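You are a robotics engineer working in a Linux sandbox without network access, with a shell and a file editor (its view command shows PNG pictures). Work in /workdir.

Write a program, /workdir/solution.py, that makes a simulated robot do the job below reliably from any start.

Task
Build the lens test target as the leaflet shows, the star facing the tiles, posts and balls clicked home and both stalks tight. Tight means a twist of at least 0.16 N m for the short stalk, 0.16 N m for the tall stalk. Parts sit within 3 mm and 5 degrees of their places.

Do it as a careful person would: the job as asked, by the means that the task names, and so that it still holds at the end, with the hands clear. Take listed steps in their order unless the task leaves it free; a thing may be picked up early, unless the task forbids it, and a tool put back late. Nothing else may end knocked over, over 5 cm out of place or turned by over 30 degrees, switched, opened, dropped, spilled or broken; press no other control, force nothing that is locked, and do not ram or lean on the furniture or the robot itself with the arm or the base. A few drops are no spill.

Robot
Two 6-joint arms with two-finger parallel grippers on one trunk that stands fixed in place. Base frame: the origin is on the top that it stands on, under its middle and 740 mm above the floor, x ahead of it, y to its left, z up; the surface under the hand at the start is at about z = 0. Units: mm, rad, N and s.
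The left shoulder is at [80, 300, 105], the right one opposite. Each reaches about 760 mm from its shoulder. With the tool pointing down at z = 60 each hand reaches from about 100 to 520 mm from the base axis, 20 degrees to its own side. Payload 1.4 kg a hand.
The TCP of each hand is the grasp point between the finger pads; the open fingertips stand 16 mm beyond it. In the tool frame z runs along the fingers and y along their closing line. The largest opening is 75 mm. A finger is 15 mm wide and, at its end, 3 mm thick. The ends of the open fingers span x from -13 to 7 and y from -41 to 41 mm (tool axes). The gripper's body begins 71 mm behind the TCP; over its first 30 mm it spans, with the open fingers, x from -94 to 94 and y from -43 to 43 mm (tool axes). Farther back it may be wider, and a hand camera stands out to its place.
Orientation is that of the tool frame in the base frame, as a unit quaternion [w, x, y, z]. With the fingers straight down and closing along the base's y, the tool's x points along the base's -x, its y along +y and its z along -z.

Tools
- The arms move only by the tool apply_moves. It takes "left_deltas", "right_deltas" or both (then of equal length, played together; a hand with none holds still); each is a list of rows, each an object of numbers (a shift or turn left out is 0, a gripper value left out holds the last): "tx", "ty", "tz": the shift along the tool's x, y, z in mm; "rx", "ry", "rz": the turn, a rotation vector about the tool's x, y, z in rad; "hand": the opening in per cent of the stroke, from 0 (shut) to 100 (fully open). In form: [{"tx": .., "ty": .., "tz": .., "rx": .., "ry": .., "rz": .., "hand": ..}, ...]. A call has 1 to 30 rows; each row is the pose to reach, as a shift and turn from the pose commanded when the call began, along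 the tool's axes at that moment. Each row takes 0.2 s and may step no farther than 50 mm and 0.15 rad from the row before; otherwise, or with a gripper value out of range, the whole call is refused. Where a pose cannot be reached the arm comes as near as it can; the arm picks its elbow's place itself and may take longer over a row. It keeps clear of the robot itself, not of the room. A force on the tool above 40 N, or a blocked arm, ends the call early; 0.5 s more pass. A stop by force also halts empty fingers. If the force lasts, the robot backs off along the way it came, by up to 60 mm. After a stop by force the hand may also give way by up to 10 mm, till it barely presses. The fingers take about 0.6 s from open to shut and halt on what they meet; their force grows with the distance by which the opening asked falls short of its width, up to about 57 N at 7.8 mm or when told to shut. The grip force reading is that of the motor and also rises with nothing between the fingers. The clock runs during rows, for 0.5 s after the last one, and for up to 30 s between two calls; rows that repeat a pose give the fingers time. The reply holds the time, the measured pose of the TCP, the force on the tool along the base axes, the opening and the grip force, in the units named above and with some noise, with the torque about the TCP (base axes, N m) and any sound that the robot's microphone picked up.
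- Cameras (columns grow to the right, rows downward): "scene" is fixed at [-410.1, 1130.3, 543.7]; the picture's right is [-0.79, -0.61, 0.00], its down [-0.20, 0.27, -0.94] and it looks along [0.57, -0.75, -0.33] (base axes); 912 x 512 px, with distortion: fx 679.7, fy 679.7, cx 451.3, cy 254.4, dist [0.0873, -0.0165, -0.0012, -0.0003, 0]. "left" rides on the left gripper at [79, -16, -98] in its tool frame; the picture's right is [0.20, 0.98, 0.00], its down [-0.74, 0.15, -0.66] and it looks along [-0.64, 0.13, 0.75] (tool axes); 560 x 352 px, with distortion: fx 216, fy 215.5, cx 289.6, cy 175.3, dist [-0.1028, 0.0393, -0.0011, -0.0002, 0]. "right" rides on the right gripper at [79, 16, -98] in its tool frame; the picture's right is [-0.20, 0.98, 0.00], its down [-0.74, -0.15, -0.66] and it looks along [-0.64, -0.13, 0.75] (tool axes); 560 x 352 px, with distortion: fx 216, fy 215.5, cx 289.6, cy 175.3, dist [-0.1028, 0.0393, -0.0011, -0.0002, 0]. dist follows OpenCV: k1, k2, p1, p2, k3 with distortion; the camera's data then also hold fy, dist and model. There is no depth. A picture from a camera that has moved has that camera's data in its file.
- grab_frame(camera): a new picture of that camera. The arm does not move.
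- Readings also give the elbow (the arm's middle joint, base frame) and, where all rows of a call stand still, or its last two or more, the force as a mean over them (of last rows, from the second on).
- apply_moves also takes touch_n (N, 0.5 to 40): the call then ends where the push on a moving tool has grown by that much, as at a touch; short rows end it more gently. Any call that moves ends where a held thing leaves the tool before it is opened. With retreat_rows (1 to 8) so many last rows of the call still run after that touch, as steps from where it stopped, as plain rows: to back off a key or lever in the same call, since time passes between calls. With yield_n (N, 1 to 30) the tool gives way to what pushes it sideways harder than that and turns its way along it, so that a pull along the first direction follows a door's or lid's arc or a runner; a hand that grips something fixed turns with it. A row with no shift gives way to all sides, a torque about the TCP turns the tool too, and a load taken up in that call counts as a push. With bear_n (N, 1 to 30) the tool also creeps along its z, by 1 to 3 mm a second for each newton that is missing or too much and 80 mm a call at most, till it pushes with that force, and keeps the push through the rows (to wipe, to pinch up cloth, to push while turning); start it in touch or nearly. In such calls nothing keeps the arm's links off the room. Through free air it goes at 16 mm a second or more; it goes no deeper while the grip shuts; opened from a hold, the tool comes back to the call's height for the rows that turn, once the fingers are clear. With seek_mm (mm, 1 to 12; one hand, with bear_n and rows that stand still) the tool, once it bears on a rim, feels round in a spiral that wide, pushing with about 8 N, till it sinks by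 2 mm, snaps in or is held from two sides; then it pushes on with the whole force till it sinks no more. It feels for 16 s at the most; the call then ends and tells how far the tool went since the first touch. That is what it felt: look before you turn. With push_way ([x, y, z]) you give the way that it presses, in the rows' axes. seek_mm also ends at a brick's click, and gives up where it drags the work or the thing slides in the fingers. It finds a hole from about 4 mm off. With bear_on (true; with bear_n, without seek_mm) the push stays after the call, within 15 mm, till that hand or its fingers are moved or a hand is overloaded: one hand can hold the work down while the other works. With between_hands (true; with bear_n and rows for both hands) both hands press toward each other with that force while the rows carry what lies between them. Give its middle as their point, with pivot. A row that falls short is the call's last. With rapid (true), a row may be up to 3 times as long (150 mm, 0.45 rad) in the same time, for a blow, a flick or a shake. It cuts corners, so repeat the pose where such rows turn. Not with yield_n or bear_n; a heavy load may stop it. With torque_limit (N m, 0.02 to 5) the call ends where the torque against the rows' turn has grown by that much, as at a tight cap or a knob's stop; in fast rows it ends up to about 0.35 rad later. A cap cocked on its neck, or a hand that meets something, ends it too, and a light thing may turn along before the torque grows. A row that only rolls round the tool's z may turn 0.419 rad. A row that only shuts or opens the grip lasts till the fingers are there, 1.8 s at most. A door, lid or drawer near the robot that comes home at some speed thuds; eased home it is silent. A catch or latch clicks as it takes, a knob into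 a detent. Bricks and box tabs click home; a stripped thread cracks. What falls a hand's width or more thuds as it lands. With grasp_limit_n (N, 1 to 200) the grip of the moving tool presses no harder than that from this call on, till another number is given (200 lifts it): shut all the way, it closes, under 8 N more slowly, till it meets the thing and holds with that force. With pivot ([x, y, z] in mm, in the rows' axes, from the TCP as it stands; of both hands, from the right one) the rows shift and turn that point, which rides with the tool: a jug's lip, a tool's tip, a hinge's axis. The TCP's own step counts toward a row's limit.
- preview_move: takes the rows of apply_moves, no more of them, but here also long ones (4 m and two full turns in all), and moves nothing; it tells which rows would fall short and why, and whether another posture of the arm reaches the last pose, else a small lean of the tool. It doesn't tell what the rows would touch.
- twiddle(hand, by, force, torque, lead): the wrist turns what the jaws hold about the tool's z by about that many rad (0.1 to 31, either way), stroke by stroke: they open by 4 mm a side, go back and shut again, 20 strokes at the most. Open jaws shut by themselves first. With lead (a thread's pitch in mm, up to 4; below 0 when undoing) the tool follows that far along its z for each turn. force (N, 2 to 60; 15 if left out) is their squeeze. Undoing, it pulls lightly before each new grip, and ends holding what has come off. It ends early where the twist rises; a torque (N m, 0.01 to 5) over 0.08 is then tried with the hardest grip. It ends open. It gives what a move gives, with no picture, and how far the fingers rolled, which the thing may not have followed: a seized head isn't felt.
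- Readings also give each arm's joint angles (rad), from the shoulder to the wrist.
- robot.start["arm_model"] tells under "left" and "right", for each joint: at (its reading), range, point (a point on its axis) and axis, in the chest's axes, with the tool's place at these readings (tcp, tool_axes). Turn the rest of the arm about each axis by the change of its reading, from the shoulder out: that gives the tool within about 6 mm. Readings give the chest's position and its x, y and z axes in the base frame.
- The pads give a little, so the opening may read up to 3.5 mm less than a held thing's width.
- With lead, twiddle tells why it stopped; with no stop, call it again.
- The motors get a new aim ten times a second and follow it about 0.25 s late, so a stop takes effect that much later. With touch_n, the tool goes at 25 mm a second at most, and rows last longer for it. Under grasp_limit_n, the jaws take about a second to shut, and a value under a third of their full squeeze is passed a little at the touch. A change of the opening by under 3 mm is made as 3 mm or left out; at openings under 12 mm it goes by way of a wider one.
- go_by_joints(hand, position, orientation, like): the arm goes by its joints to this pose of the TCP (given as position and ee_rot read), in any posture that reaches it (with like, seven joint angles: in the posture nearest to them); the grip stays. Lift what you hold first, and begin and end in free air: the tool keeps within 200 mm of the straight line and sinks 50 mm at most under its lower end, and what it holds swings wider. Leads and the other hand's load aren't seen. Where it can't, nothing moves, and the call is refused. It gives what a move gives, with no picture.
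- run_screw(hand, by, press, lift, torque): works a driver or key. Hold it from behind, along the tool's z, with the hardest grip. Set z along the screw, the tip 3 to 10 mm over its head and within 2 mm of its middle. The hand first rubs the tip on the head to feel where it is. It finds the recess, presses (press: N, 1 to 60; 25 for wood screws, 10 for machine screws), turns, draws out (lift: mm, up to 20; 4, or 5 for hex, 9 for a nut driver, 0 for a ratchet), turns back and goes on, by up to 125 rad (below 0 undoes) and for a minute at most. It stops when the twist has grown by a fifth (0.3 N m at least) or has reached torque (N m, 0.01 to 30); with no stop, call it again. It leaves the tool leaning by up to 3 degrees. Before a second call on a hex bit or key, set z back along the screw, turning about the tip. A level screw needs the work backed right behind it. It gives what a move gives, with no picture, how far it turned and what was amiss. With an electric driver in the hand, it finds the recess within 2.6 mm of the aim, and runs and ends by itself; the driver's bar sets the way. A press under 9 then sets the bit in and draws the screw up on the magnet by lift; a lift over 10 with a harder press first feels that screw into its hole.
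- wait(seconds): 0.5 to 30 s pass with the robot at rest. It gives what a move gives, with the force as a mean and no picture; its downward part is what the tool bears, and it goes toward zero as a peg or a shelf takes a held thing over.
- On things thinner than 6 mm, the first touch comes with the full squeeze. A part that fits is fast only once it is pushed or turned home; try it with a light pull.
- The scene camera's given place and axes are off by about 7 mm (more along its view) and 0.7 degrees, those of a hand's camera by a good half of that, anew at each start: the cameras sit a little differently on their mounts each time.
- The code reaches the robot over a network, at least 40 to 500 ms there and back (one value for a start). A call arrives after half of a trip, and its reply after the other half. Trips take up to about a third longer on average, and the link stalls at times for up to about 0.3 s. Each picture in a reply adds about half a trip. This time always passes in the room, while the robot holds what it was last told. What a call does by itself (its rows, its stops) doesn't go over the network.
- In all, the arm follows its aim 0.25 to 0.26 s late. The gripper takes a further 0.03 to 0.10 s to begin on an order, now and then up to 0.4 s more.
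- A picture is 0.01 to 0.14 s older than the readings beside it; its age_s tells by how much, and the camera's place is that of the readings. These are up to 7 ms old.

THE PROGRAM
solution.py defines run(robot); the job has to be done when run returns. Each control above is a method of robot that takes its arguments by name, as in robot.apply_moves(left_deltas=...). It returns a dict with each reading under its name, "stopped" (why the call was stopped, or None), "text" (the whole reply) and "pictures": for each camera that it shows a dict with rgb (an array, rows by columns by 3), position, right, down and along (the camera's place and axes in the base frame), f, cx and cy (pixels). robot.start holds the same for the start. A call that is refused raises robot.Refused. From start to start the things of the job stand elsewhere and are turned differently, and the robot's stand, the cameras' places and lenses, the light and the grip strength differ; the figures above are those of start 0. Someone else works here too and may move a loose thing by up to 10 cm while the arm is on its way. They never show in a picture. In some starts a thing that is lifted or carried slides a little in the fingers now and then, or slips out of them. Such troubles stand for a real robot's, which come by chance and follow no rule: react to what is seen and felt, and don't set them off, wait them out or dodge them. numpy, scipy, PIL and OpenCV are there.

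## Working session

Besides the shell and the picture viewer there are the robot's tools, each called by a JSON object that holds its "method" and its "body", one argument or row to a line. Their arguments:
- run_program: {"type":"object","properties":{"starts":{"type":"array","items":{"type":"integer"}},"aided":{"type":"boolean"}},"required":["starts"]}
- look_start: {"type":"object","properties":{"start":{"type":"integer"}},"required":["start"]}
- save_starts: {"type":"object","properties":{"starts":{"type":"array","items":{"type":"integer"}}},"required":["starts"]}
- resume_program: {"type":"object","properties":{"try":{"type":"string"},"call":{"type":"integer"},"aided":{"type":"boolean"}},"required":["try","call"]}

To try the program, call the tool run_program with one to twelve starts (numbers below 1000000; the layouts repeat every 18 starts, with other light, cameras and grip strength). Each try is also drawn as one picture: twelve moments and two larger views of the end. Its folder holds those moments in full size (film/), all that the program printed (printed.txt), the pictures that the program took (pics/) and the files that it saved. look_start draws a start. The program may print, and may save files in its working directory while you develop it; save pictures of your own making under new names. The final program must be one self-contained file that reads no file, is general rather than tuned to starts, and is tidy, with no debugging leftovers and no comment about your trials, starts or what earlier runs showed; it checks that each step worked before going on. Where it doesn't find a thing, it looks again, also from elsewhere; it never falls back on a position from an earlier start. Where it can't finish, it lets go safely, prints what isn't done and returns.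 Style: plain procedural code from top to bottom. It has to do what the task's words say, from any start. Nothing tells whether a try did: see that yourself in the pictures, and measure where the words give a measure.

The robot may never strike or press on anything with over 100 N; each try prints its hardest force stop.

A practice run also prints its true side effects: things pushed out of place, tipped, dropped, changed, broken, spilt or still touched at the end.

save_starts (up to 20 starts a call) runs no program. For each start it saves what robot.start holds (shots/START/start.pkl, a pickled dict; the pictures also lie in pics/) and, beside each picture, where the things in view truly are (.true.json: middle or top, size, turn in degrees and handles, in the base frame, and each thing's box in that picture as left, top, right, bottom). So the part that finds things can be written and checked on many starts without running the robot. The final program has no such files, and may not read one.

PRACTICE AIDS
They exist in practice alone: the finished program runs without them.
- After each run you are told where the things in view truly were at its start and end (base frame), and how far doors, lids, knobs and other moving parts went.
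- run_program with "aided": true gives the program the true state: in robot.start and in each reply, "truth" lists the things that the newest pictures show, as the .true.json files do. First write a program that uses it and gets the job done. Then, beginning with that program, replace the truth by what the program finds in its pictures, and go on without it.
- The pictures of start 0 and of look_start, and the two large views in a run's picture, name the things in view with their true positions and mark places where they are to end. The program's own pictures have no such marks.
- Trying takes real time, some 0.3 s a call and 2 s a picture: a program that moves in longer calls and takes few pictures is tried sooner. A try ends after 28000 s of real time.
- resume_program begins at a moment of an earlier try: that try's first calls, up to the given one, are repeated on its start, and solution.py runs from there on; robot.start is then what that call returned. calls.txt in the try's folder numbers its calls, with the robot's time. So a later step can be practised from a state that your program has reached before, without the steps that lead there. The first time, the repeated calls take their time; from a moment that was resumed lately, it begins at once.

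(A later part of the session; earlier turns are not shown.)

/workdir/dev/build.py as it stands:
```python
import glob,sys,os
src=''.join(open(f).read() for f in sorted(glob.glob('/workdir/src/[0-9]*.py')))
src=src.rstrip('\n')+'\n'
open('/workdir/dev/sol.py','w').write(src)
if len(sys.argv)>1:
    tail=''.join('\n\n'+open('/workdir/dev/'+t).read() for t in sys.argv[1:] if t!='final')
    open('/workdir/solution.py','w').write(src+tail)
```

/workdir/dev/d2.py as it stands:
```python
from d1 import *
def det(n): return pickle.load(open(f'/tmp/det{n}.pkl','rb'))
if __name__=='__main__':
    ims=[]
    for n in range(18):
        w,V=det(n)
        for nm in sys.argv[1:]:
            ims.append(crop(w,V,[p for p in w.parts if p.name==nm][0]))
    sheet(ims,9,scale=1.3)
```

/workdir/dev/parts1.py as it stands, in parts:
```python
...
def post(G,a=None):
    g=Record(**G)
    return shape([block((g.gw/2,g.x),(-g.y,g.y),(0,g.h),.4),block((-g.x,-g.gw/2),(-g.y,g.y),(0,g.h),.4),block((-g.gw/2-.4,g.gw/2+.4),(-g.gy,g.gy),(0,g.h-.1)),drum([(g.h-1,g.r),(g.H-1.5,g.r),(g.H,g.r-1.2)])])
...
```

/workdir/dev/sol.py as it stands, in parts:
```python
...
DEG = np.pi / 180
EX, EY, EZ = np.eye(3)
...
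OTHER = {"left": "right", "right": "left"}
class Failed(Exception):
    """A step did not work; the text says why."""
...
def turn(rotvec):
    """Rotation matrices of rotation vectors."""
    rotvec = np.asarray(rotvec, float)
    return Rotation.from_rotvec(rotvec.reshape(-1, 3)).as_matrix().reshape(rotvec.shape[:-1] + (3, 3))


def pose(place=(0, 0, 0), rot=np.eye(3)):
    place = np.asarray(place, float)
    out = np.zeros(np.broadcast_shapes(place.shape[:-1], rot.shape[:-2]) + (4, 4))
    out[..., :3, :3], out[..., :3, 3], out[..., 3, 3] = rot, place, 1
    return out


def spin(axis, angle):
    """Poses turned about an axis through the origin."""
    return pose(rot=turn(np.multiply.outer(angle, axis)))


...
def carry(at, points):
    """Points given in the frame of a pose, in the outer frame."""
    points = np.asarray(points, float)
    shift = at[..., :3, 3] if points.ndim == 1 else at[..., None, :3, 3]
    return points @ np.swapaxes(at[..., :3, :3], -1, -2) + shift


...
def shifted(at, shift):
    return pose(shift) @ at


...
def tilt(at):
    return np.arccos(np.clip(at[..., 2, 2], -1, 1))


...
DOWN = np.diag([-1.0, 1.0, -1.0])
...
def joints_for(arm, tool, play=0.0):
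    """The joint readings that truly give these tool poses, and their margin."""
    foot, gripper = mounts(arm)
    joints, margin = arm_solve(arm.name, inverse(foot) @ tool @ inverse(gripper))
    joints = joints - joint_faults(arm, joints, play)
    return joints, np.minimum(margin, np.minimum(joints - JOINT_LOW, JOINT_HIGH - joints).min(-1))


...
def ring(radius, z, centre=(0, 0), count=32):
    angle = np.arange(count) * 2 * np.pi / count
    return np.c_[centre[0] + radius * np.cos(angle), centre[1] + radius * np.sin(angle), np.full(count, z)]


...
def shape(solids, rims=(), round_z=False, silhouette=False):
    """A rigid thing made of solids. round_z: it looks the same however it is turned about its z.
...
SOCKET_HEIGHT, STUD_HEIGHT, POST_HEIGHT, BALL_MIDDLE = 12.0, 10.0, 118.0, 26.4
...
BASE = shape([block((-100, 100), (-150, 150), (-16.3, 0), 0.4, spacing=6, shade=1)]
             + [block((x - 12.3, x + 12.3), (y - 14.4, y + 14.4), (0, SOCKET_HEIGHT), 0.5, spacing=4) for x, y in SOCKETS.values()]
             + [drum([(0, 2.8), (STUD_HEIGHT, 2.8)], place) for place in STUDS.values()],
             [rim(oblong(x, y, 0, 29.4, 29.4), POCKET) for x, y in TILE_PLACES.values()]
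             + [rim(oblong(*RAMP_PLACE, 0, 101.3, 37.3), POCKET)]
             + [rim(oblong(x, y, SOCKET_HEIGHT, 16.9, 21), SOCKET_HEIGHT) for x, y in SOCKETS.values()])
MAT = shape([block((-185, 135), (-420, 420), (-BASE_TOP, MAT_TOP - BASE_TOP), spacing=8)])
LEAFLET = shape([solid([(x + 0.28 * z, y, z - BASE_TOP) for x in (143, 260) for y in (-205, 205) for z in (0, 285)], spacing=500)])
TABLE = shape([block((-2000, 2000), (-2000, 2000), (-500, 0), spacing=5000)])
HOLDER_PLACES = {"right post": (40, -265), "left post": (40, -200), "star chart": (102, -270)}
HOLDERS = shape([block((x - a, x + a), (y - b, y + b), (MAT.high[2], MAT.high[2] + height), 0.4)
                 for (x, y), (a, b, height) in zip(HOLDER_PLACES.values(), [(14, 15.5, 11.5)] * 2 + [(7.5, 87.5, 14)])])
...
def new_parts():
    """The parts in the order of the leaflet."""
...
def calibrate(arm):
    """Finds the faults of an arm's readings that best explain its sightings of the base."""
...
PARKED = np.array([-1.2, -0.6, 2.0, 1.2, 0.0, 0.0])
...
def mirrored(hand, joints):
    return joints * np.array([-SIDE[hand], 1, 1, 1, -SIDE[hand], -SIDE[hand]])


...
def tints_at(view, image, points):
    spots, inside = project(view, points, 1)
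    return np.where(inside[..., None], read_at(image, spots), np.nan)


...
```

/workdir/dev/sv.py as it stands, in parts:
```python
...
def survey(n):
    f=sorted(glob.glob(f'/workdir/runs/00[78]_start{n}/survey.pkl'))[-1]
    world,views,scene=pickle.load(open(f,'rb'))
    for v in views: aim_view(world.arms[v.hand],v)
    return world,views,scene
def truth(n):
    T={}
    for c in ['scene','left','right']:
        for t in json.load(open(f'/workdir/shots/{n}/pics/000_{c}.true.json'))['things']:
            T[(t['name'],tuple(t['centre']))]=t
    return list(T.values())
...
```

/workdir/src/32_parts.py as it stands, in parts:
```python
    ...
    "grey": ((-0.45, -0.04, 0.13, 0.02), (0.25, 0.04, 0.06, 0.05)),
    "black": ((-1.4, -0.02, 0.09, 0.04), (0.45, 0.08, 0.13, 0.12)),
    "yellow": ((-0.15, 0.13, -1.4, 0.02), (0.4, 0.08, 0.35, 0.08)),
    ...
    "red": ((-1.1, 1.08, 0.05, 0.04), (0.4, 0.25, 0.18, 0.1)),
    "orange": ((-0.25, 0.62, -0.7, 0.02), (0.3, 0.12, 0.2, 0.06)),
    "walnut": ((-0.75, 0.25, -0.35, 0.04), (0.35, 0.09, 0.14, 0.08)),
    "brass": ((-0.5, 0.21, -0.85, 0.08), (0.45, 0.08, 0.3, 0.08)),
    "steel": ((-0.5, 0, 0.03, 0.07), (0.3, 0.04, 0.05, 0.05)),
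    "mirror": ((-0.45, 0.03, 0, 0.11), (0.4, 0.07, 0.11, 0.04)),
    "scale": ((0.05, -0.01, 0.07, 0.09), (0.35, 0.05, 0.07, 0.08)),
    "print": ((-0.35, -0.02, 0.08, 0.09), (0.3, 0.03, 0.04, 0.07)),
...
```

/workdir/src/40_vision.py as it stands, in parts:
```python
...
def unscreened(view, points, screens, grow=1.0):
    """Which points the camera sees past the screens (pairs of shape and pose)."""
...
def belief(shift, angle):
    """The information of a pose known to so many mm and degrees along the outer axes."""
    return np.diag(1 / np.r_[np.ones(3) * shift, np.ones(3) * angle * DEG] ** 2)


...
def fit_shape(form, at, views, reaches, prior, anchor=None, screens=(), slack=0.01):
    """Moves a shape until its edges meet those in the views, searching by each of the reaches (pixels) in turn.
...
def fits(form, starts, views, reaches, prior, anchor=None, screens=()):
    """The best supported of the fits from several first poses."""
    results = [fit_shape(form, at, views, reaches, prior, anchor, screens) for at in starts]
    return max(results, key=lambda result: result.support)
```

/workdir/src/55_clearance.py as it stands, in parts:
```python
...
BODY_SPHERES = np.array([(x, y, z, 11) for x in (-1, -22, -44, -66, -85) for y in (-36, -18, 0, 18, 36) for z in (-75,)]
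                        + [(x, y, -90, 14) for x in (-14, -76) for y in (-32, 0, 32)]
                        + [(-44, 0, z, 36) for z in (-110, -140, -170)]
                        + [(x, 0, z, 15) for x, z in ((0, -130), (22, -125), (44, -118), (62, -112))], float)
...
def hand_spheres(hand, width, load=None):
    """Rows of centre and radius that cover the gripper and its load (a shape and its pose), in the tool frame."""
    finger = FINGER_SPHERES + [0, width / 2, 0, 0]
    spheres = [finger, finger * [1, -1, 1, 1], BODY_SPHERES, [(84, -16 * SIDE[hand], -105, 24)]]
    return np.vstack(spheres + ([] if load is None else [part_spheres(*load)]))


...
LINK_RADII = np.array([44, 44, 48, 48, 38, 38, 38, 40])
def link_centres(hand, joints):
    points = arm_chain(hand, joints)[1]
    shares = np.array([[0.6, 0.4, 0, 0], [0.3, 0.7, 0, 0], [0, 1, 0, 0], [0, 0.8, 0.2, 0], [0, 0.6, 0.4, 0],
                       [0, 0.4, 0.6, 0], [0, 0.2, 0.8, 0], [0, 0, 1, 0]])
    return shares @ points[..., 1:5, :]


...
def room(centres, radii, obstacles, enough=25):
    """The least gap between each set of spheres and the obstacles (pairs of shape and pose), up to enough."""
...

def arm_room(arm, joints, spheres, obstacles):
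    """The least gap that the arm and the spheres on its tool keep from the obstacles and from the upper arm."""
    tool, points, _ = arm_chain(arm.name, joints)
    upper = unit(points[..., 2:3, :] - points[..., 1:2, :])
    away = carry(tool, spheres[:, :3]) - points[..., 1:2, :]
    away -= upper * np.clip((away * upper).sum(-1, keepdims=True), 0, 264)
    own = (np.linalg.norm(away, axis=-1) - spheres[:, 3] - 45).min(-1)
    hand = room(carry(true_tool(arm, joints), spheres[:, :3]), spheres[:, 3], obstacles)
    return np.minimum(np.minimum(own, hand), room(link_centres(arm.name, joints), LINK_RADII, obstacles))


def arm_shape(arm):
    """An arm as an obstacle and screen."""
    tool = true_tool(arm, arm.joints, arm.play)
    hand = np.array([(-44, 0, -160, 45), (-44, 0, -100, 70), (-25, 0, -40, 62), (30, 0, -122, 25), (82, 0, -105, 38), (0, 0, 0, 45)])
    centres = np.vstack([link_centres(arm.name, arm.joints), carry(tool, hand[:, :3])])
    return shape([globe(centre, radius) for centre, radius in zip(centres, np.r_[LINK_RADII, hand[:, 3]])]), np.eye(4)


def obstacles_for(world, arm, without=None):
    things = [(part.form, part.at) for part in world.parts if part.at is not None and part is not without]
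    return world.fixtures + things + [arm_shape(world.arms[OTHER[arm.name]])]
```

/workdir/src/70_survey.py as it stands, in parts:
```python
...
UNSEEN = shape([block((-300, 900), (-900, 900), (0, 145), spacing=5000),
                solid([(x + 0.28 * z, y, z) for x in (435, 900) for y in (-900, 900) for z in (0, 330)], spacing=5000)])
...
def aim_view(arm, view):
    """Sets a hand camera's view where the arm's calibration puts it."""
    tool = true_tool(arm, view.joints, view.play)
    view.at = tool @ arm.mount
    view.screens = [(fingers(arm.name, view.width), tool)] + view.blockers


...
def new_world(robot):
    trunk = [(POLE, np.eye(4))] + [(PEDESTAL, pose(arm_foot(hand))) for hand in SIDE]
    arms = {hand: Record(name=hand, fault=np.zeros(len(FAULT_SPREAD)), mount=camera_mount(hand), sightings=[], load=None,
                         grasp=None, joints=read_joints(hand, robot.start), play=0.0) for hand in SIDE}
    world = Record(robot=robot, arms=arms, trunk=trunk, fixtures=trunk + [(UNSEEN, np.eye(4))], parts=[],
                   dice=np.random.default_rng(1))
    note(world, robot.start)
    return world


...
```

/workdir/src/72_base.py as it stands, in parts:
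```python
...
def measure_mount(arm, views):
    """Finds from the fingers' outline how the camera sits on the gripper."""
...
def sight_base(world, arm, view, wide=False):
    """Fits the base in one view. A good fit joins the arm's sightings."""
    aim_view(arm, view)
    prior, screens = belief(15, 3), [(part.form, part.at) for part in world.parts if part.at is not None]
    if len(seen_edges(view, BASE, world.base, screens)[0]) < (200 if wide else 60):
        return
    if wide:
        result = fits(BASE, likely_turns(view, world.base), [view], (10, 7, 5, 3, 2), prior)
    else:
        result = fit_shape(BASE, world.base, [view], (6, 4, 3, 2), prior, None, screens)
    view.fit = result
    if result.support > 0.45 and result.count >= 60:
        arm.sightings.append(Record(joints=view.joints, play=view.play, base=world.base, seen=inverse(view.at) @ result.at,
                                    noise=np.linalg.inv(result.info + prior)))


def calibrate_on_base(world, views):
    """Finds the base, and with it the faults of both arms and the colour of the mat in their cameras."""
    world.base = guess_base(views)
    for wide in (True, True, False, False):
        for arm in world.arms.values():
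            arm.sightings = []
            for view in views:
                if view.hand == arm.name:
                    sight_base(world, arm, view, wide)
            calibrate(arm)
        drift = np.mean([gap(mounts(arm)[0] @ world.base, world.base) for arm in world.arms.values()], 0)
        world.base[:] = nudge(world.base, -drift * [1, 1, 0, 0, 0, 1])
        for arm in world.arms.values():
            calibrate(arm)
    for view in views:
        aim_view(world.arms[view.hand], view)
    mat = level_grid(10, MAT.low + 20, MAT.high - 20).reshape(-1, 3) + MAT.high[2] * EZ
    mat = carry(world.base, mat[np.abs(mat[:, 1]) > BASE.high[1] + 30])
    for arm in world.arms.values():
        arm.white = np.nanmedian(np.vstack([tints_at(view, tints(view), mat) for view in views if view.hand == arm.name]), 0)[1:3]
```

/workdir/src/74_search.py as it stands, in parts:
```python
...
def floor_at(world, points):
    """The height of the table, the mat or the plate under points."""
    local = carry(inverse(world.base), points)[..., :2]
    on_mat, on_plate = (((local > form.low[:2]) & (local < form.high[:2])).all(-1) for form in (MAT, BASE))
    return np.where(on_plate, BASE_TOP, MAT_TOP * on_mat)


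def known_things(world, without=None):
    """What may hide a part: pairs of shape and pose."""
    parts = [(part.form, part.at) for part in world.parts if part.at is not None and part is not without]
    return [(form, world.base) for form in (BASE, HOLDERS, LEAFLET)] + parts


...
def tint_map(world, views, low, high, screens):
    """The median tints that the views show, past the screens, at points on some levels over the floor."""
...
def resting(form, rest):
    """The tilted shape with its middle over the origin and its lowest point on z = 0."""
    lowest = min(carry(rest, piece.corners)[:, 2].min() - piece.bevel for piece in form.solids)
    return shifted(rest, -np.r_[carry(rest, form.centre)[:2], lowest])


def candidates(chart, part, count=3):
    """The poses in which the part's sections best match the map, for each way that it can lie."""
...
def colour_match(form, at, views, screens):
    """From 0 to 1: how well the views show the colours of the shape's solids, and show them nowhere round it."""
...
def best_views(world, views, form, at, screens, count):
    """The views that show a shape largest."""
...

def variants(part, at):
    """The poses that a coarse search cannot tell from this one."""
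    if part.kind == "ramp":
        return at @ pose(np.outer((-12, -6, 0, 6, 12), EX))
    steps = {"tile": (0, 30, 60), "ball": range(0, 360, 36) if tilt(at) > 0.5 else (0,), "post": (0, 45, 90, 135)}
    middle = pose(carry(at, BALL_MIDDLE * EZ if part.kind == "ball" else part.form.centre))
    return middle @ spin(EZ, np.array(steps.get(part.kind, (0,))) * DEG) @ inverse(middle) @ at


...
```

View /tmp/a.png

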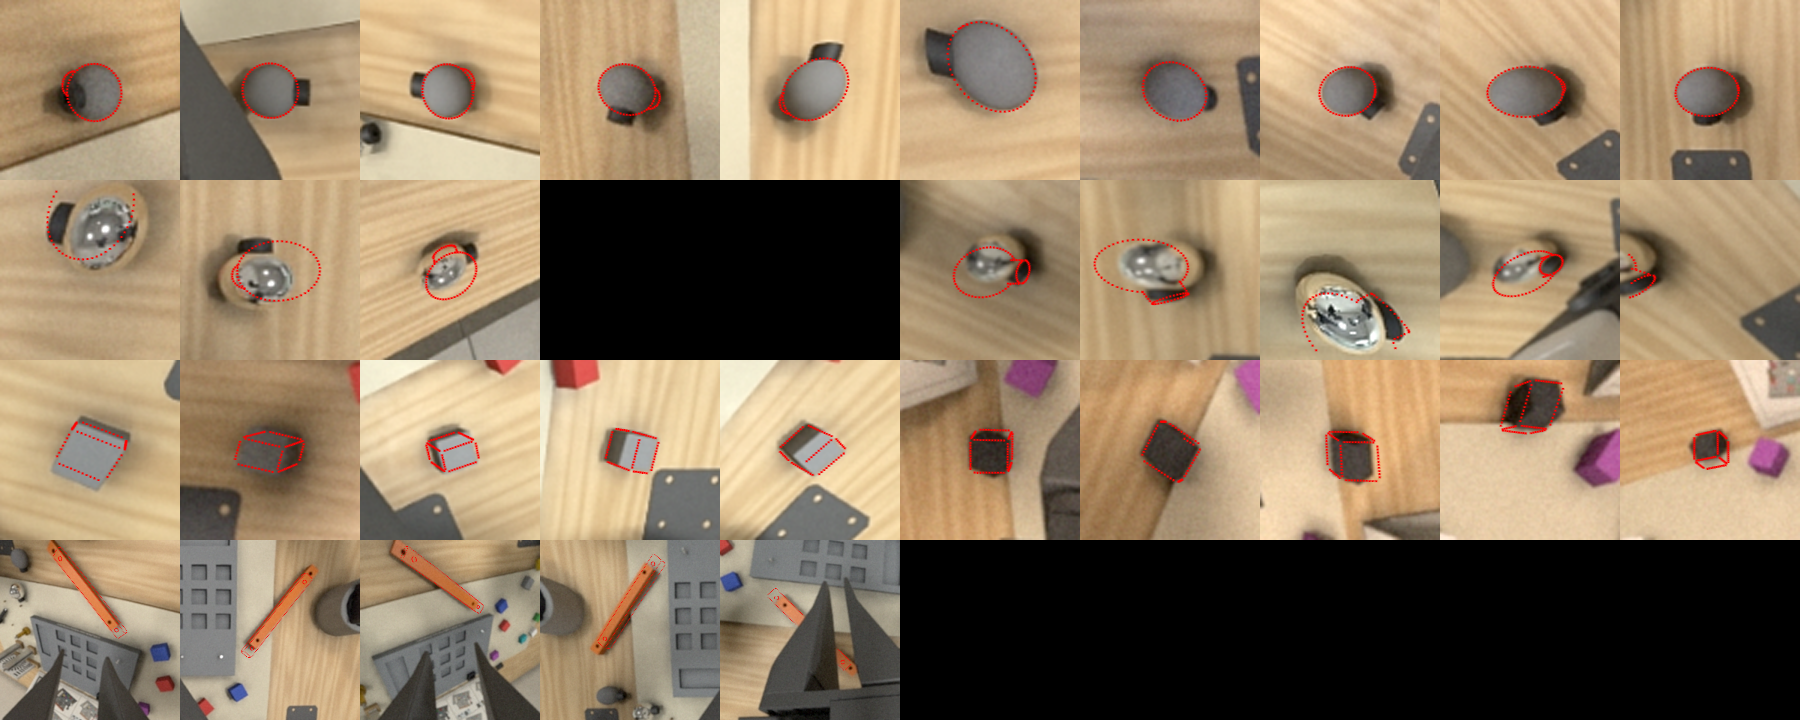

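```bash
cd /workdir/dev; python3 - <<'E'
p='../src/74_search.py';s=open(p).read()
s=s[:s.index('def variants')]+'''def rivals(world, part, at):
    """The poses that are easily mistaken for this one."""
    form, middle = part.form, carry(at, part.form.centre)
    if form.radius > 32:
        length = at[:3, np.argmax(form.high - form.low)]
        turned = [at @ spin(EZ, angle * DEG) for angle in (45, 90, 135)] if part.kind == "post" else []
        return turned + [shifted(at, length * slide) for slide in (-15, -7, 7, 15) if abs(length[2]) < 0.7]
    spot = pose([*middle[:2], floor_at(world, middle)])
    yaws = (0, 30, 60, 90, 120, 150) if part.kind == "tile" else range(0, 360, 40)
    return [spot @ spin(EZ, yaw * DEG) @ resting(form, rest) for rest in part.rests
            for yaw in (yaws if tilt(rest) > 0.1 else yaws[:1 if form.round_z else 3])]


def appraise(world, part, starts, views, slack=1.2):
    """Fits a part from several first poses, then from the rivals of the best.
    Gives the result whose edges and colours agree best, with that score."""
    screens, best = known_things(world, part), Record(score=0.0)
    for _ in range(3):
        before = best.score
        for at in starts:
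            near = best_views(world, views, part.form, at, screens, 5)
            result = fit_shape(part.form, at, near, (7, 5, 3, 2), belief((6, 6, 4), (5, 5, 15)), None, screens, slack)
            if result.support > best.score and room(carry(result.at, part.form.centre)[None], np.zeros(1), screens) > 0:
                result.colour = colour_match(part.form, result.at, near, screens)
                result.score = result.support * (0.2 + 0.8 * result.colour) * result.count / (result.count + 20)
                best = result if result.score > best.score else best
        if best.score < before + 0.03 or best.score > 0.7:
            return best
        starts = rivals(world, part, best.at)
    return best
'''
open(p,'w').write(s)
p='../src/55_clearance.py';s=open(p).read()
s=s[:s.index('def obstacles_for')]+'''def obstacles_for(world, arm, without=None):
    things = [(part.form, part.at) for part in world.parts if part.at is not None and part is not without]
    return world.floors + world.fixtures + things + [arm_shape(world.arms[OTHER[arm.name]])]
'''
open(p,'w').write(s)
p='../src/70_survey.py';s=open(p).read()
s=s.replace("fixtures=trunk + [(UNSEEN, np.eye(4))], parts=[],\n                   dice","fixtures=trunk, floors=[(UNSEEN, np.eye(4))],\n                   parts=new_parts(), dice")
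open(p,'w').write(s)
E
cat > ../src/76_find.py <<'E'


FINDING_ORDER = ("post", "chart", "ramp", "rail", "tile", "stalk", "ball")
TABLE_LOW, TABLE_HIGH = np.array([-30, -780]), np.array([600, 780])
SEEN_ENOUGH = 0.2


def search(world, parts, views, low=TABLE_LOW, high=TABLE_HIGH):
    """Looks for parts in the views of a stretch of the table. Those not found are left without a pose."""
    for part in parts:
        part.at = None
    for kind in FINDING_ORDER:
        alike = [part for part in parts if part.kind == kind]
        chart = tint_map(world, views, low, high, known_things(world)) if alike else None
        for part in alike:
            result = appraise(world, part, candidates(chart, part), views)
            part.at, part.score = result.at if result.score > SEEN_ENOUGH else None, result.score


def find_in_holders(world, views):
    """The posts and the chart are first looked for in their holders on the mat."""
    held = [part for part in world.parts if part.name in HOLDER_PLACES]
    for part in held:
        part.at = world.base @ pose([*HOLDER_PLACES[part.name], MAT.high[2]])
    for part in held:
        result = appraise(world, part, [part.at @ spin(EY, lean * DEG) for lean in (-3, 3)], views)
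        part.at, part.score = result.at if result.score > 0.1 else None, result.score


def take_stock(world, views):
    """Calibrates on the first views, and finds the base and the parts in them."""
    for arm in world.arms.values():
        measure_mount(arm, [view for view in views if view.hand == arm.name])
    for view in views:
        aim_view(world.arms[view.hand], view)
    calibrate_on_base(world, views)
    find_in_holders(world, views)
    resight(world, views)
    search(world, [part for part in world.parts if part.at is None], views)
    world.floors = [(TABLE, np.eye(4)), (MAT, world.base), (BASE, world.base), (HOLDERS, world.base)]
    world.fixtures = world.trunk + [(LEAFLET, world.base)]
E
python3 - <<'E'
p='/workdir/src/72_base.py';s=open(p).read()
s=s.replace('''def calibrate_on_base(''','''def resight(world, views, wide=False):
    """Calibrates both arms anew on these views."""
    for arm in world.arms.values():
        arm.sightings = []
        for view in views:
            if view.hand == arm.name:
                sight_base(world, arm, view, wide)
        calibrate(arm)
    for view in views:
        aim_view(world.arms[view.hand], view)


def calibrate_on_base(''')
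s=s.replace('''    for wide in (True, True, False, False):
        for arm in world.arms.values():
            arm.sightings = []
            for view in views:
                if view.hand == arm.name:
                    sight_base(world, arm, view, wide)
            calibrate(arm)
''','''    for wide in (True, True, False):
        resight(world, views, wide)
''')
s=s.replace("    view.fit = result\n","")
open(p,'w').write(s)
E
python3 build.py
cat > d4.py <<'E'
from d1 import *
for n in map(int,sys.argv[1:]):
    w,V,_=survey(n);t=time.time();w.parts=new_parts();T=truth(n);out=[]
    take_stock(w,V)
    for p in w.parts:
        if p.at is None: out.append(p.name+' MISSING %.2f'%p.score);continue
        c=carry(p.at,p.form.centre);d=[np.array(tt['centre'])-c for tt in T if p.name.split()[-1] in tt['name'] and (p.name in tt['name'] or p.kind=='post')]
        d=min(np.linalg.norm(x) for x in d) if d else -1
        out.append('%s%d%s%s'%(p.name[:2]+p.kind[:1],100*p.score,'/d%d'%d if d>14 else '','/t%d'%(tilt(p.at)/DEG) if tilt(p.at)>.5 else ''))
    print(n,'%.0fs'%(time.time()-t),[len(a.sightings) for a in w.arms.values()],' '.join(out),flush=True)
    for v in V: v.__dict__.pop('tint',None)
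    pickle.dump((w,V),open(f'/tmp/det{n}.pkl','wb'))
E
export OMP_NUM_THREADS=1 OPENBLAS_NUM_THREADS=1; (python3 d4.py 0 1 2 3 4 5 6 7 8 > /tmp/o1 2>&1 &  python3 d4.py 9 10 11 12 13 14 15 16 17 > /tmp/o2 2>&1; wait); cat /tmp/o1 /tmp/o2
```

```text
0 37s [9, 4] blt74 grt76 wht60 yet77 put82 tet81 blt75 grt82 ret84 rip17 lep17 stc40 rar64 rar36 tas66/t95 shs61/t101 grb75/t76 mib35/t78
1 40s [7, 7] blt36 grt64 wht58 yet80 put79 tet79 blt73 grt78 ret74 rip19 lep19 stc48 rar56 rar44 tas58/t95 shs43 grb61/t77 mib42/t75
2 37s [2, 9] blt72 grt67 wht69 yet79 put85 tet86 blt80 grt81 ret79 rip16 lep18 stc50 rar56 rar51 tas53 shs48 grb37 mirror ball MISSING 0.07
3 37s [9, 6] blt78 grt67 wht64 yet70 put77 tet82 blt87 grt81 ret75 rip17 lep15 stc30 rar61 rar44 tas66/t95 shs46 grb47 mib36/t76
4 39s [7, 7] blt69 grt64 wht61 yet77 put83 tet82 blt86 grt81 ret69 rip18 lep16 stc55 rar68 rar43 tas52 shs46 grb49/t69 mib38/t76
5 39s [7, 7] blt74 grt72 wht62 yet83 put83 tet84 blt82 grt81 ret78 rip17 lep17 stc57 rar64 rar41 tas61/t90 shs51 grb56/t76 mib46/t76
6 38s [7, 7] blt68 grt62/d14 wht61 yet71/d14 put81 tet83 blt82/d14 grt80 ret82/d14 rip16 lep17 stc59 rar63 rar36 tas47 shs62/t101 grb63/t77 mib41/t77
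7 38s [7, 5] blt80 grt67 wht55 yet80 put80 tet78 blt80 grt82 ret78 rip19 lep18 stc41 rar60 rar37 tas53/t95 shs54/t102 grb56/t76 mib21/t86
8 41s [7, 5] blt60 grt64 wht61 yet63 put80 tet82 blt78 grt69 ret75 rip13 lep12 stc42 rar61 rar28 tas51/t95 shs36 grb40 mib37/t74
9 37s [7, 7] blt73 grt66 wht62 yet75 put84 tet85 blt84 grt82 ret78 rip18 lep18 stc61 rar66 rar41 tas52 shs46 grb66/t76 mib42/t78
10 38s [7, 7] blt75 grt70 wht66 yet71 put86 tet84 blt82 grt81 ret83 rip17 lep17 stc56 rar64 rar49 tas54 shs56/t100 grb63/t76 mib41/t75
11 38s [8, 4] blt75 grt67 wht61 yet81 put83 tet82 blt77 grt79 ret76 rip17 lep19 stc40 rar59 rar42 tas44 shs55/t102 grb62/t77 mib34/t77
12 39s [7, 7] blt65 grt66 wht60 yet82 put78 tet83 blt76 grt70 ret74 rip19 lep19 stc40 rar63 rar30 tas70/t95 shs64/t101 grb59/t76 mib38/t77
13 40s [7, 7] blt70 grt65 wht68 yet77 put82 tet85 blt78 grt82 ret73 rip18 lep19 stc58 rar66 rar42 tas48 shs57/t99 grb66/t76 mib37/t76
14 41s [7, 7] blt71 grt60 wht56 yet69 put78 tet73 blt76 grt83 ret76 rip18 lep21 stc47 rar63 rar43 tas62/t95 shs53 grb69/t75 mib44/t75
15 40s [8, 7] blt66 grt68 wht72/d14 yet74 put82 tet83 blt85 grt86 ret83 rip20 lep14 stc45 rar64 rar43 tas48 shs49 grb66/t76 mib40/t76
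16 38s [6, 7] blt71 grt48 wht56 yet82 put81 tet80 blt81 grt75 ret74 rip14 lep15 stc46 rar63 rar40 tas61/t95 shs44/t101 grb61/t78 mib37/t76
17 37s [8, 6] blt77 grt72 wht68 yet79 put85 tet84 blt85 grt84 ret80 rip23 lep19 stc44 rar65 rar31 tas52 shs49/t100 grb67/t76 mib38/t76
```

```bash
cd /workdir/dev; cat > d5.py <<'E'
from d2 import *
import warnings;warnings.simplefilter('ignore')
w,V=det(3);p=[p for p in w.parts if p.name=='grey ball'][0];S=known_things(w,p)
for at in [p.at]+rivals(w,p,p.at):
    near=best_views(w,V,p.form,at,S,5);r=fit_shape(p.form,at,near,(7,5,3,2),belief((6,6,4),(5,5,15)),None,S,1.2)
    print(at[:3,2],r.at[:3,2],carry(r.at,BALL_MIDDLE*EZ),round(r.support,2),round(colour_match(p.form,r.at,near,S),2),r.count)
D={}
for n in range(18):
    w,V=det(n)
    for p in w.parts:
        if p.at is None or p.kind=='tile' and p.name[:2] not in('bl','gr','wh'): continue
        S=known_things(w,p);near=best_views(w,V,p.form,p.at,S,5);painted=[s for s in p.form.solids if s.colour]
        for piece in painted:
            middle = piece.corners.mean(0)
            inner = middle + 6 * np.vstack([np.eye(3), -np.eye(3)]) if piece.ball else middle + 0.6 * (piece.corners - middle)
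            others = [(shape([other]), p.at) for other in painted if other.colour != piece.colour];P=carry(p.at,inner)
            for v in near: D.setdefault((p.kind,piece.colour),[]).append(tints_at(v,v.tint,P[unscreened(v,P,S+others)]))
for k,v in D.items():
    v=np.vstack(v);print('%-22s'%str(k),np.nanpercentile(v,10,axis=0),np.nanmedian(v,0),np.nanpercentile(v,90,axis=0))
E
python3 d5.py
```

```text
[0.02 0.14 0.99] [0.01 0.16 0.99] [152.63 -38.22  18.45] 0.68 0.67 335
('tile', 'black')      [-1.67 -0.07  0.07  0.02] [-1.29 -0.04  0.14  0.06] [-1.12  0.01  0.17  0.15]
('tile', 'grey')       [-1.03 -0.07  0.08  0.01] [-0.43 -0.05  0.15  0.03] [-0.18 -0.02  0.16  0.09]
('tile', 'white')      [-0.23 -0.05  0.07  0.01] [ 0.23 -0.04  0.11  0.03] [ 0.39 -0.02  0.12  0.07]
('tile', 'blue')       [-1.34 -0.38  0.82  0.01] [-0.9  -0.35  0.87  0.05] [-0.71 -0.3   0.91  0.12]
('tile', 'green')      [-0.71 -0.88 -0.65  0.01] [-0.29 -0.83 -0.56  0.03] [-0.09 -0.77 -0.52  0.07]
('post', 'steel')      [-0.76 -0.03 -0.02  0.01] [-0.38 -0.    0.01  0.04] [-0.21  0.02  0.08  0.11]
('chart', 'print')     [-0.53 -0.03  0.03  0.03] [-0.22 -0.02  0.07  0.06] [0.05 0.01 0.1  0.15]
('rail', 'orange')     [-0.93  0.52 -0.81  0.01] [-0.39  0.59 -0.52  0.02] [-0.25  0.66 -0.33  0.11]
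('ramp', 'walnut')     [-1.17  0.24 -0.45  0.01] [-0.89  0.29 -0.35  0.03] [-0.63  0.35 -0.25  0.06]
('ramp', 'scale')      [-0.45 -0.05 -0.13  0.01] [ 0.22 -0.04  0.11  0.05] [0.38 0.17 0.13 0.1 ]
('stalk', 'black')     [-1.83 -0.06 -0.02  0.04] [-1.42 -0.02  0.09  0.1 ] [-1.08  0.03  0.15  0.17]
('stalk', 'brass')     [-0.83  0.17 -1.36  0.03] [-0.55  0.24 -0.98  0.07] [-0.12  0.31 -0.63  0.15]
('ball', 'grey')       [-0.7  -0.06  0.12  0.  ] [-0.43 -0.05  0.15  0.01] [-0.27 -0.03  0.16  0.01]
('ball', 'black')      [-1.81 -0.05 -0.08  0.08] [-1.36 -0.01  0.07  0.14] [-0.91  0.09  0.14  0.22]
('ball', 'mirror')     [-0.64 -0.04  0.04  0.06] [-0.32 -0.02  0.07  0.1 ] [-0.03 -0.    0.11  0.17]
```

```bash
cd /workdir/dev; python3 - <<'E'
p='../src/74_search.py';s=open(p).read()
s=s.replace('if form.radius > 32:','if part.kind not in ("tile", "ball"):')
open(p,'w').write(s)
p='../src/32_parts.py';s=open(p).read()
s=s.replace('"orange": ((-0.25, 0.62, -0.7, 0.02), (0.3, 0.12, 0.2, 0.06))','"orange": ((-0.45, 0.59, -0.55, 0.03), (0.35, 0.1, 0.2, 0.08))')
s=s.replace('"walnut": ((-0.75, 0.25, -0.35, 0.04), (0.35, 0.09, 0.14, 0.08))','"walnut": ((-0.85, 0.28, -0.35, 0.03), (0.35, 0.08, 0.12, 0.06))')
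s=s.replace('((-0.5, 0.21, -0.85, 0.08), (0.45, 0.08, 0.3, 0.08))','((-0.5, 0.23, -0.95, 0.08), (0.45, 0.08, 0.3, 0.08))')
s=s.replace('((0.05, -0.01, 0.07, 0.09), (0.35, 0.05, 0.07, 0.08))','((0.12, -0.03, 0.09, 0.07), (0.35, 0.05, 0.07, 0.08))')
s=s.replace('((-1.4, -0.02, 0.09, 0.04), (0.45, 0.08, 0.13, 0.12))','((-1.4, -0.02, 0.09, 0.08), (0.45, 0.08, 0.13, 0.12))')
s=s.replace('((-0.45, 0.03, 0, 0.11), (0.4, 0.07, 0.11, 0.04))','((-0.38, 0.01, 0.03, 0.11), (0.35, 0.06, 0.1, 0.04))')
s=s.replace('((-0.5, 0, 0.03, 0.07), (0.3, 0.04, 0.05, 0.05))','((-0.5, 0, 0.02, 0.06), (0.3, 0.04, 0.05, 0.06))')
open(p,'w').write(s)
p='../src/76_find.py';s=open(p).read()
s=s.replace("SEEN_ENOUGH = 0.2\n",'''

def credible(part, result):
    """Bare steel looks much like the mat, so less is asked of a post."""
    return result.score > (0.09 if part.kind == "post" else 0.2)
''')
s=s.replace("part.at, part.score = result.at if result.score > SEEN_ENOUGH else None, result.score","part.at, part.score = result.at if credible(part, result) else None, result.score")
s=s.replace("part.at, part.score = result.at if result.score > 0.1 else None, result.score","part.at, part.score = result.at if credible(part, result) else None, result.score")
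open(p,'w').write(s)
E
cat > ../src/80_plan.py <<'E'


# ---------------------------------------------------------------- choosing grips

# For each kind of part: how far above its seat it is lined up, and how far it is lifted straight up when picked.
HOVER = {"tile": 11, "post": 17, "chart": 113, "rail": 18, "ramp": 11, "stalk": 15, "ball": 14}
LIFT = 25.0
PICK_GAPS, RELEASE_GAP = (16.0, 8.0), 7.0


def pinches(azimuths, width, points, along, pitches, cost=0.0):
    """Grips that close across z with the pads, so far along the fingers, on each point (x, y, z, cost).
    At azimuth 0 they close along y; the fingers are pitched from straight down by each angle."""
    grips = []
    for azimuth, point, pitch, flip in itertools.product(azimuths, points, pitches, (0, np.pi)):
        rot = turn(azimuth * DEG * EZ) @ turn(pitch * DEG * EY) @ DOWN @ turn(flip * EZ)
        grips.append((pose(point[:3], rot) @ pose([1, 0, -along]), width, cost + point[3] + (pitch / 60) ** 2, pitch))
    return grips


def grip_list(part):
    all_round, low, steep = range(0, 360, 15), range(-45, 46, 15), range(-90, 91, 15)
    if part.kind == "tile":
        return pinches((0, 90), 27.9, [(0, 0, 13, 0), (0, 0, 11, 0.3)], 11, low)
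    if part.kind == "post":
        points = [(0, 0, z, cost) for z, cost in ((108, 0.3), (90, 0), (70, 0), (50, 0))]
        return pinches((0,), 19.8, points, 3, steep, 0.2) + pinches((90,), 16, points, 3, steep)
    if part.kind == "chart":
        return pinches((90,), 4, [(0, y, 88, (y / 40) ** 2) for y in range(-45, 46, 15)], 4, range(-70, 71, 10))
    if part.kind == "rail":
        return pinches((90,), 20, [(0, y, 7, (y / 40) ** 2) for y in range(-45, 46, 15)], 11, range(-60, 61, 10))
    if part.kind == "ramp":
        return pinches((0,), 35.8, [(10, 0, 28, 0), (25, 0, 38, 0.2), (-5, 0, 22, 0.3)], 5, range(-60, 61, 15))
    if part.kind == "stalk":
        top = part.form.high[2] - 9
        return (pinches(all_round, 12.9, [(0, 0, z, 0) for z in (30, top - 14)], 5, (0,))
                + pinches(all_round, 12.9, [(0, 0, 29, 0)], 8, range(30, 91, 15)))
    return pinches(all_round, 37.9, [(0, 0, BALL_MIDDLE, 0)], 4, range(0, 91, 13))


def grips_of(part):
    """The part's grips as arrays: tool pose in the part's frame, width, cost and pitch."""
    if not hasattr(part, "grips"):
        at, width, cost, pitch = (np.array(column) for column in zip(*grip_list(part)))
        keep = room(carry(at, BODY_SPHERES[:, :3]), BODY_SPHERES[:, 3], [(part.form, np.eye(4))]) > 4
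        part.grips = Record(at=at[keep], width=width[keep], cost=cost[keep], pitch=pitch[keep])
    return part.grips


def backed(tool, distance):
    return tool @ pose(-distance * EZ)


def strain(world, arm, part, stations, openings):
    """The cost of visiting each set of tool poses (rows of stations) at its opening; inf where that is impossible."""
    joints, margin = joints_for(arm, stations)
    margin = margin.min(1)
    cost = np.where(margin > 0.04, 3 * np.clip(1 - margin / 0.25, 0, 1) ** 2, np.inf)
    others = obstacles_for(world, arm, part)[len(world.floors):]
    for opening in np.unique(openings):
        spheres = hand_spheres(arm.name, opening)
        rows = np.flatnonzero(np.isfinite(cost) & (openings == opening))
        for chunk in np.array_split(rows, 1 + len(rows) // 100) if len(rows) else ():
            low = room(carry(stations[chunk], spheres[:, :3]), spheres[:, 3], world.floors, 4).min(1)
            side = arm_room(arm, joints[chunk], spheres, others, 12).min(1)
            cost[chunk] += np.where((low > 0.3) & (side > 1), 0.5 * (1 - low / 4) ** 2 + 4 * (1 - side / 12) ** 3, np.inf)
    return cost


def pick_costs(world, arm, part, at):
    """For each grip: the cost of taking the part where it lies at that pose, and the opening to come with."""
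    grips = grips_of(part)
    tools = at @ grips.at
    stations = np.stack([tools, backed(tools, 15), backed(tools, 40), shifted(tools, LIFT * EZ)], 1)
    wide, narrow = (strain(world, arm, part, stations, grips.width + spare) for spare in PICK_GAPS)
    steady = 6 * tools[:, 2, 1] ** 2 + 0.5 * (1 + tools[:, 2, 2])
    return np.minimum(wide, narrow + 1) + steady, grips.width + np.where(wide <= narrow + 1, *PICK_GAPS)


def seats_of(world, part):
    return world.base @ part.seat @ spin(EZ, np.arange(part.turns) * 2 * np.pi / part.turns)


def place_costs(world, arm, part, tools, widths):
    """The cost of putting the part in its seat with each of these tool poses."""
    hover = HOVER[part.kind]
    stations = np.stack([tools, shifted(tools, hover / 2 * EZ), shifted(tools, (hover + 6) * EZ), backed(tools, 30)], 1)
    return strain(world, arm, part, stations, widths + RELEASE_GAP)


def seat_costs(world, arm, part):
    """For each grip: the cost of seating the part in the best of the ways that it fits."""
    grips = grips_of(part)
    allowed = np.flatnonzero((grips.pitch == 0) | (part.kind != "stalk"))
    seats = seats_of(world, part)[:1 if part.form.round_z else None]
    costs = np.full(len(grips.at), np.inf)
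    costs[allowed] = np.min([place_costs(world, arm, part, seat @ grips.at[allowed], grips.width[allowed]) for seat in seats], 0)
    if part.form.round_z:
        costs = np.array([costs[np.abs(grips.at[:, 2] - row).max(1) < 1e-3].min() for row in grips.at[:, 2]])
    return costs + grips.cost


def free_spots(world, part):
    """Upright poses on the open mat or table where the part could be put down, in random order."""
    others = world.fixtures + known_things(world, part)
    for _ in range(400):
        place = np.r_[world.dice.uniform((170, -450), (470, 450)), 0]
        rim_points = place + ring(min(part.form.radius, np.hypot(*part.form.high[:2])) + 10, 0, count=12)
        floor = floor_at(world, rim_points)
        if np.ptp(floor) == 0 and room((rim_points + (floor[0] + 15) * EZ)[None], np.zeros(12), others)[0] > 15:
            yield pose(place + floor[0] * EZ, turn(world.dice.uniform(0, 2 * np.pi) * EZ))


def plan_for(world, part):
    """The arm and grip to take the part with, and the spot to put it down on if that grip cannot seat it."""
    arms = list(world.arms.values())
    picks, openings = np.array([pick_costs(world, arm, part, part.at) for arm in arms]).swapaxes(0, 1)
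    seats = np.array([seat_costs(world, arm, part) for arm in arms])
    costs, total, spot = picks + seats, (picks + seats).min(), None
    for at in itertools.islice(free_spots(world, part), 30 if total > 6 and part.kind != "chart" else 0):
        puts = np.array([pick_costs(world, arm, part, at)[0] for arm in arms])
        first = picks + puts + grips_of(part).cost
        if 3 + first.min() + (puts + seats).min() < total:
            costs, total, spot = first, 3 + first.min() + (puts + seats).min(), at
    if not np.isfinite(total):
        raise Failed(f"no grip reaches the {part.name}")
    which, grip = np.unravel_index(costs.argmin(), costs.shape)
    return Record(arm=arms[which], grip=part.grips.at[grip], width=part.grips.width[grip], opening=openings[which, grip],
                  spot=spot, cost=total, pitch=part.grips.pitch[grip], pick=picks[which, grip])
E
python3 - <<'E'
p='/workdir/src/55_clearance.py';s=open(p).read()
s=s.replace("def arm_room(arm, joints, spheres, obstacles):","def arm_room(arm, joints, spheres, obstacles, enough=25):")
s=s.replace("spheres[:, 3], obstacles)\n    return np.minimum(np.minimum(own, hand), room(link_centres(arm.name, joints), LINK_RADII, obstacles))","spheres[:, 3], obstacles, enough)\n    return np.minimum(np.minimum(own, hand), room(link_centres(arm.name, joints), LINK_RADII, obstacles, enough))")
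open(p,'w').write(s)
E
python3 build.py
export OMP_NUM_THREADS=1 OPENBLAS_NUM_THREADS=1; (python3 d4.py 0 1 2 3 4 5 6 7 8 > /tmp/o1 2>&1 &  python3 d4.py 9 10 11 12 13 14 15 16 17 > /tmp/o2 2>&1; wait); cat /tmp/o1 /tmp/o2 | awk '{print $1,$2,$14,$15,$16,$17,$18,$19,$20,$21,$22,$23,$24,$25}'
cat > p0.py <<'E'
from d2 import *
for n in map(int,sys.argv[1:]):
    w,V=det(n);out=[];t=time.time()
    for a in w.arms.values(): a.joints=mirrored(a.name,PARKED)
    for p in w.parts:
        if p.at is None: continue
        try:
            pl=plan_for(w,p);out.append('%s:%s%.1f/%d%s'%(p.name[:2]+p.kind[:1],pl.arm.name[0].upper(),pl.cost,pl.pitch,'*' if pl.spot is not None else ''))
        except Failed as e: out.append(p.name+' FAIL')
        p.at=w.base@p.seat
    print(n,'%ds'%(time.time()-t),w.base[:2,3].round(),' '.join(out),flush=True)
E
(python3 p0.py 0 1 2 3 4 5 6 7 8 > /tmp/o1 2>&1 &  python3 p0.py 9 10 11 12 13 14 15 16 17 > /tmp/o2 2>&1; wait); cat /tmp/o1 /tmp/o2
```

```text
0 38s rip17 lep17 stc40 rar73 rar41 tas67/t95 shs63/t101 grb76/t76 mib40/t78   
1 37s rip19 lep19 stc48 rar70 rar48 tas59/t95 shs49 grb62/t77 mib45/t75   
2 39s rip16 lep18 stc50 rar69 rar55 tas54 shs53 grb56/t76 mirror ball MISSING 0.07
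3 38s rip17 lep16 stc30 rar73 rar44 tas67/t95 shs48 grb44/t86 mib41/t76   
4 38s rip18 lep16 stc55 rar77 rar47 tas53 shs50 grb57/t75 mib39/t76   
5 39s rip17 lep16 stc57 rar76 rar43 tas62/t90 shs55 grb57/t76 mib48/t76   
6 39s rip16 lep17 stc59 rar73 rar42 tas48 shs65/t101 grb64/t77 mib48/t77   
7 43s rip19 lep18 stc41 rar71 rar41 tas53/t95 shs54/t102 grb57/t76 mib43/t78   
8 42s rip13 lep13 stc42 rar68 rar38 tas51/t95 shs39 grb50/t74 mib39/t74   
9 38s rip18 lep18 stc61 rar76 rar48 tas53 shs50 grb67/t76 mib44/t78   
10 35s rip17 lep17 stc56 rar72 rar50 tas55 shs57/t100 grb65/t76 mib48/t75   
11 39s rip17 lep19 stc40 rar67 rar48 tas45 shs59/t102 grb63/t77 mib30/t75   
12 39s rip19 lep20 stc40 rar74 rar36 tas71/t95 shs68/t101 grb60/t76 mib40/t77   
13 39s rip19 lep19 stc58 rar76 rar44 tas49 shs57/t99 grb67/t76 mib39/t76   
14 41s rip18 lep21 stc47 rar68 rar48 tas63/t95 shs57 grb70/t75 mib47/t75   
15 42s rip20 lep14 stc45 rar75 rar49 tas48 shs53 grb67/t76 mib46/t76   
16 43s rip14 lep16 stc46 rar71 rar46 tas61/t95 shs47/t101 grb63/t77 mib39/t76   
17 39s rip23 lep19 stc44 rar79 rar38 tas52 shs51/t100 grb68/t76 mib40/t76   
0 19s [373. 130.] blt:L0.0/0 grt:L0.0/0 wht:L0.3/15 yet:L0.1/0 put:L0.2/0 tet:L0.1/0 blt:L0.0/0 grt:L0.1/0 ret:L0.5/15 rip:R0.9/-45 lep:L0.9/-45 star chart FAIL rar:L4.0/-30 rar:R0.1/-15 tall stalk FAIL short stalk FAIL grb:R1.2/65 mib:R1.1/52
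1 24s [371. -15.] blt:L4.0/-30* grt:L0.3/-15 wht:L0.3/15 yet:L0.4/15 put:L1.4/0 tet:L0.1/0 blt:L0.6/-15 grt:L0.1/0 ret:L0.1/0 rip:R0.5/-15 lep:R1.1/-45 star chart FAIL rail FAIL rar:R7.2/45* tall stalk FAIL shs:R2.0/0 grey ball FAIL mib:L0.8/26
2 8s [ 386. -265.] blt:R0.3/-15 grt:R0.0/0 wht:R0.0/0 yet:R0.0/0 put:R4.2/-15 tet:R0.1/0 blt:R0.3/-15 grt:L3.3/15* ret:R0.1/0 rip:R0.3/15 lep:R0.3/-15 star chart FAIL rail FAIL rar:R2.2/-15 tas:R0.0/0 shs:R0.0/0 grb:R1.5/65
3 14s [375. 135.] blt:L0.1/0 grt:L0.0/0 wht:L0.4/15 yet:L0.0/0 put:L0.1/0 tet:L1.4/-15 blt:L0.2/0 grt:L0.1/0 ret:L0.1/0 rip:R0.9/-45 lep:L0.9/-45 star chart FAIL rar:L2.9/30 rar:R3.1/0* tall stalk FAIL shs:L2.0/0 grb:L0.7/39 mib:R0.8/52
4 17s [371. -24.] blt:L1.4/15 grt:L0.5/15 wht:L0.3/-15 yet:L5.5/45* put:L0.4/-15 tet:L0.2/0 blt:L0.3/15 grt:L0.2/0 ret:L4.5/-45* rip:R0.5/-30 lep:R1.3/-45 star chart FAIL rail FAIL rar:R0.1/-15 tas:R3.4/30* shs:R2.5/0 grb:R2.0/39 mib:R0.9/52
5 20s [374.  28.] blt:L0.7/15 grt:L0.3/-15 wht:L0.8/-15 yet:L0.3/15 put:L0.2/0 tet:L0.5/-15 blt:L0.1/0 grt:L0.6/-15 ret:L0.1/0 rip:R0.5/-30 lep:R1.7/-60 stc:R6.4/-60 rar:R2.5/-50 ramp FAIL tall stalk FAIL shs:R3.0/0* grb:R0.8/52 mib:R1.2/65
6 21s [369.  34.] blt:L0.4/-15 grt:L0.3/-15 wht:L0.0/0 yet:L2.0/0 put:L0.1/0 tet:L0.1/0 blt:L0.3/15 grt:L0.1/0 ret:L0.1/0 rip:R0.5/-30 lep:R1.5/-60 star chart FAIL rar:L1.6/-40 rar:R1.2/0 tas:R3.0/0* short stalk FAIL grb:R0.8/52 mib:R0.9/52
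7 29s [332.  78.] blt:L0.0/0 grt:L0.0/0 wht:L0.0/0 yet:L0.0/0 put:L0.1/0 tet:L0.1/0 blt:L0.0/0 grt:L0.1/0 ret:L0.1/0 rip:R0.6/30 lep:L0.9/-45 stc:R3.1/-60 rar:L2.4/20 rar:R0.1/-15 tall stalk FAIL short stalk FAIL grb:L0.5/39 mirror ball FAIL
8 17s [336. -22.] blt:L6.0/45* grt:L0.4/-15 wht:L0.3/-15 yellow tile FAIL put:L0.4/-15 tet:L0.1/0 blt:L0.3/15 grt:L0.1/0 ret:L0.1/0 rip:R0.4/15 lep:R0.9/-45 star chart FAIL rar:R1.2/40 rar:R0.1/-15 tall stalk FAIL shs:R1.7/0 grb:R2.5/65 mib:R2.0/65
9 21s [380.  31.] blt:L0.5/-15 grt:L0.3/-15 wht:L0.1/0 yet:L4.4/30* put:L0.1/0 tet:L0.1/0 blt:L0.0/0 grt:L0.4/-15 ret:L0.1/0 rip:R0.5/-30 lep:L1.7/-60 star chart FAIL rail FAIL rar:R0.2/-15 tas:R3.9/45* shs:R3.0/0* grb:R1.2/65 mib:R0.8/39
10 19s [383. -75.] blt:R0.3/-15 grt:L3.4/15* wht:L1.8/15 yet:R1.7/15 put:L1.5/15 tet:L0.4/15 blt:L1.4/-15 grt:L0.4/-15 ret:L0.4/-15 rip:R0.5/-30 lep:R0.9/-45 star chart FAIL rar:R2.6/40 rar:R5.9/45* tas:R3.6/30* short stalk FAIL grb:R1.2/65 mib:R1.4/52
11 30s [377. 131.] blt:L1.3/-15 grt:L0.0/0 wht:L0.2/0 yet:L0.0/0 put:L0.1/0 tet:L0.1/0 blt:L4.1/45* grt:L0.6/15 ret:L0.1/0 rip:R1.0/-45 lep:L0.9/-45 star chart FAIL rar:L5.4/30 rar:R0.4/-15 tas:R3.4/30* short stalk FAIL grb:R1.2/65 mib:R3.7/26*
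12 30s [377.  30.] blt:L0.8/-15 grt:L0.3/-15 wht:L0.1/0 yet:L0.3/-15 put:L0.2/0 tet:L0.1/0 blt:L0.1/0 grt:L0.4/0 ret:L0.1/0 rip:R0.5/-30 lep:L1.4/60 stc:R6.2/-60 rail FAIL rar:R0.1/-15 tall stalk FAIL short stalk FAIL grey ball FAIL mib:R0.8/52
13 21s [370.  18.] blt:L1.8/15 grt:L0.3/-15 wht:L0.3/-15 yet:L0.3/-15 put:L0.4/15 tet:L0.1/0 blt:L0.6/-15 grt:L0.3/0 ret:L0.9/15 rip:R0.5/-30 lep:R1.4/-60 star chart FAIL rar:R2.2/40 ramp FAIL tas:R3.0/0* short stalk FAIL grb:R0.8/52 mib:R0.6/39
14 21s [384.  32.] blt:L1.1/15 grt:L0.3/-15 wht:L4.1/-45* yet:L0.8/-15 put:L0.4/0 tet:L0.1/0 blt:L0.3/15 grt:L0.1/0 ret:L0.1/0 rip:R0.5/-30 lep:L1.4/60 star chart FAIL rar:L2.3/40 ramp FAIL tall stalk FAIL shs:L3.9/45* grb:L0.6/39 mib:R1.8/52
15 28s [376.  87.] blt:L0.3/15 grt:L0.1/0 wht:L1.3/-15 yellow tile FAIL put:L0.1/0 tet:L0.1/0 blt:L0.0/0 grt:L0.9/-15 ret:L0.1/0 rip:R0.9/30 lep:L0.9/45 star chart FAIL rar:L1.8/40 rar:R0.1/-15 tas:L3.9/45* shs:L3.4/30* grb:R0.8/52 mirror ball FAIL
16 23s [379. -68.] blt:L3.0/0* grt:R1.5/-15 wht:L1.4/15 yet:L5.0/0* put:L1.4/-15 tet:L0.4/-15 blt:L1.4/-15 grt:L6.2/-45* ret:R0.2/0 rip:R0.4/-15 lep:R0.9/-45 star chart FAIL rail FAIL rar:R0.1/-15 tall stalk FAIL short stalk FAIL grb:R1.2/65 mib:R0.7/39
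17 18s [377.  80.] blt:L0.3/-15 grt:L0.1/0 wht:L0.3/-15 yet:L0.1/0 put:L0.1/0 tet:L0.1/0 blt:L0.0/0 grt:L0.3/0 ret:L0.4/-15 rip:R0.7/-30 lep:L1.4/-60 star chart FAIL rar:L1.4/30 rar:R3.1/0* tas:L3.9/45* short stalk FAIL grb:L1.7/78 mib:R0.9/52
```

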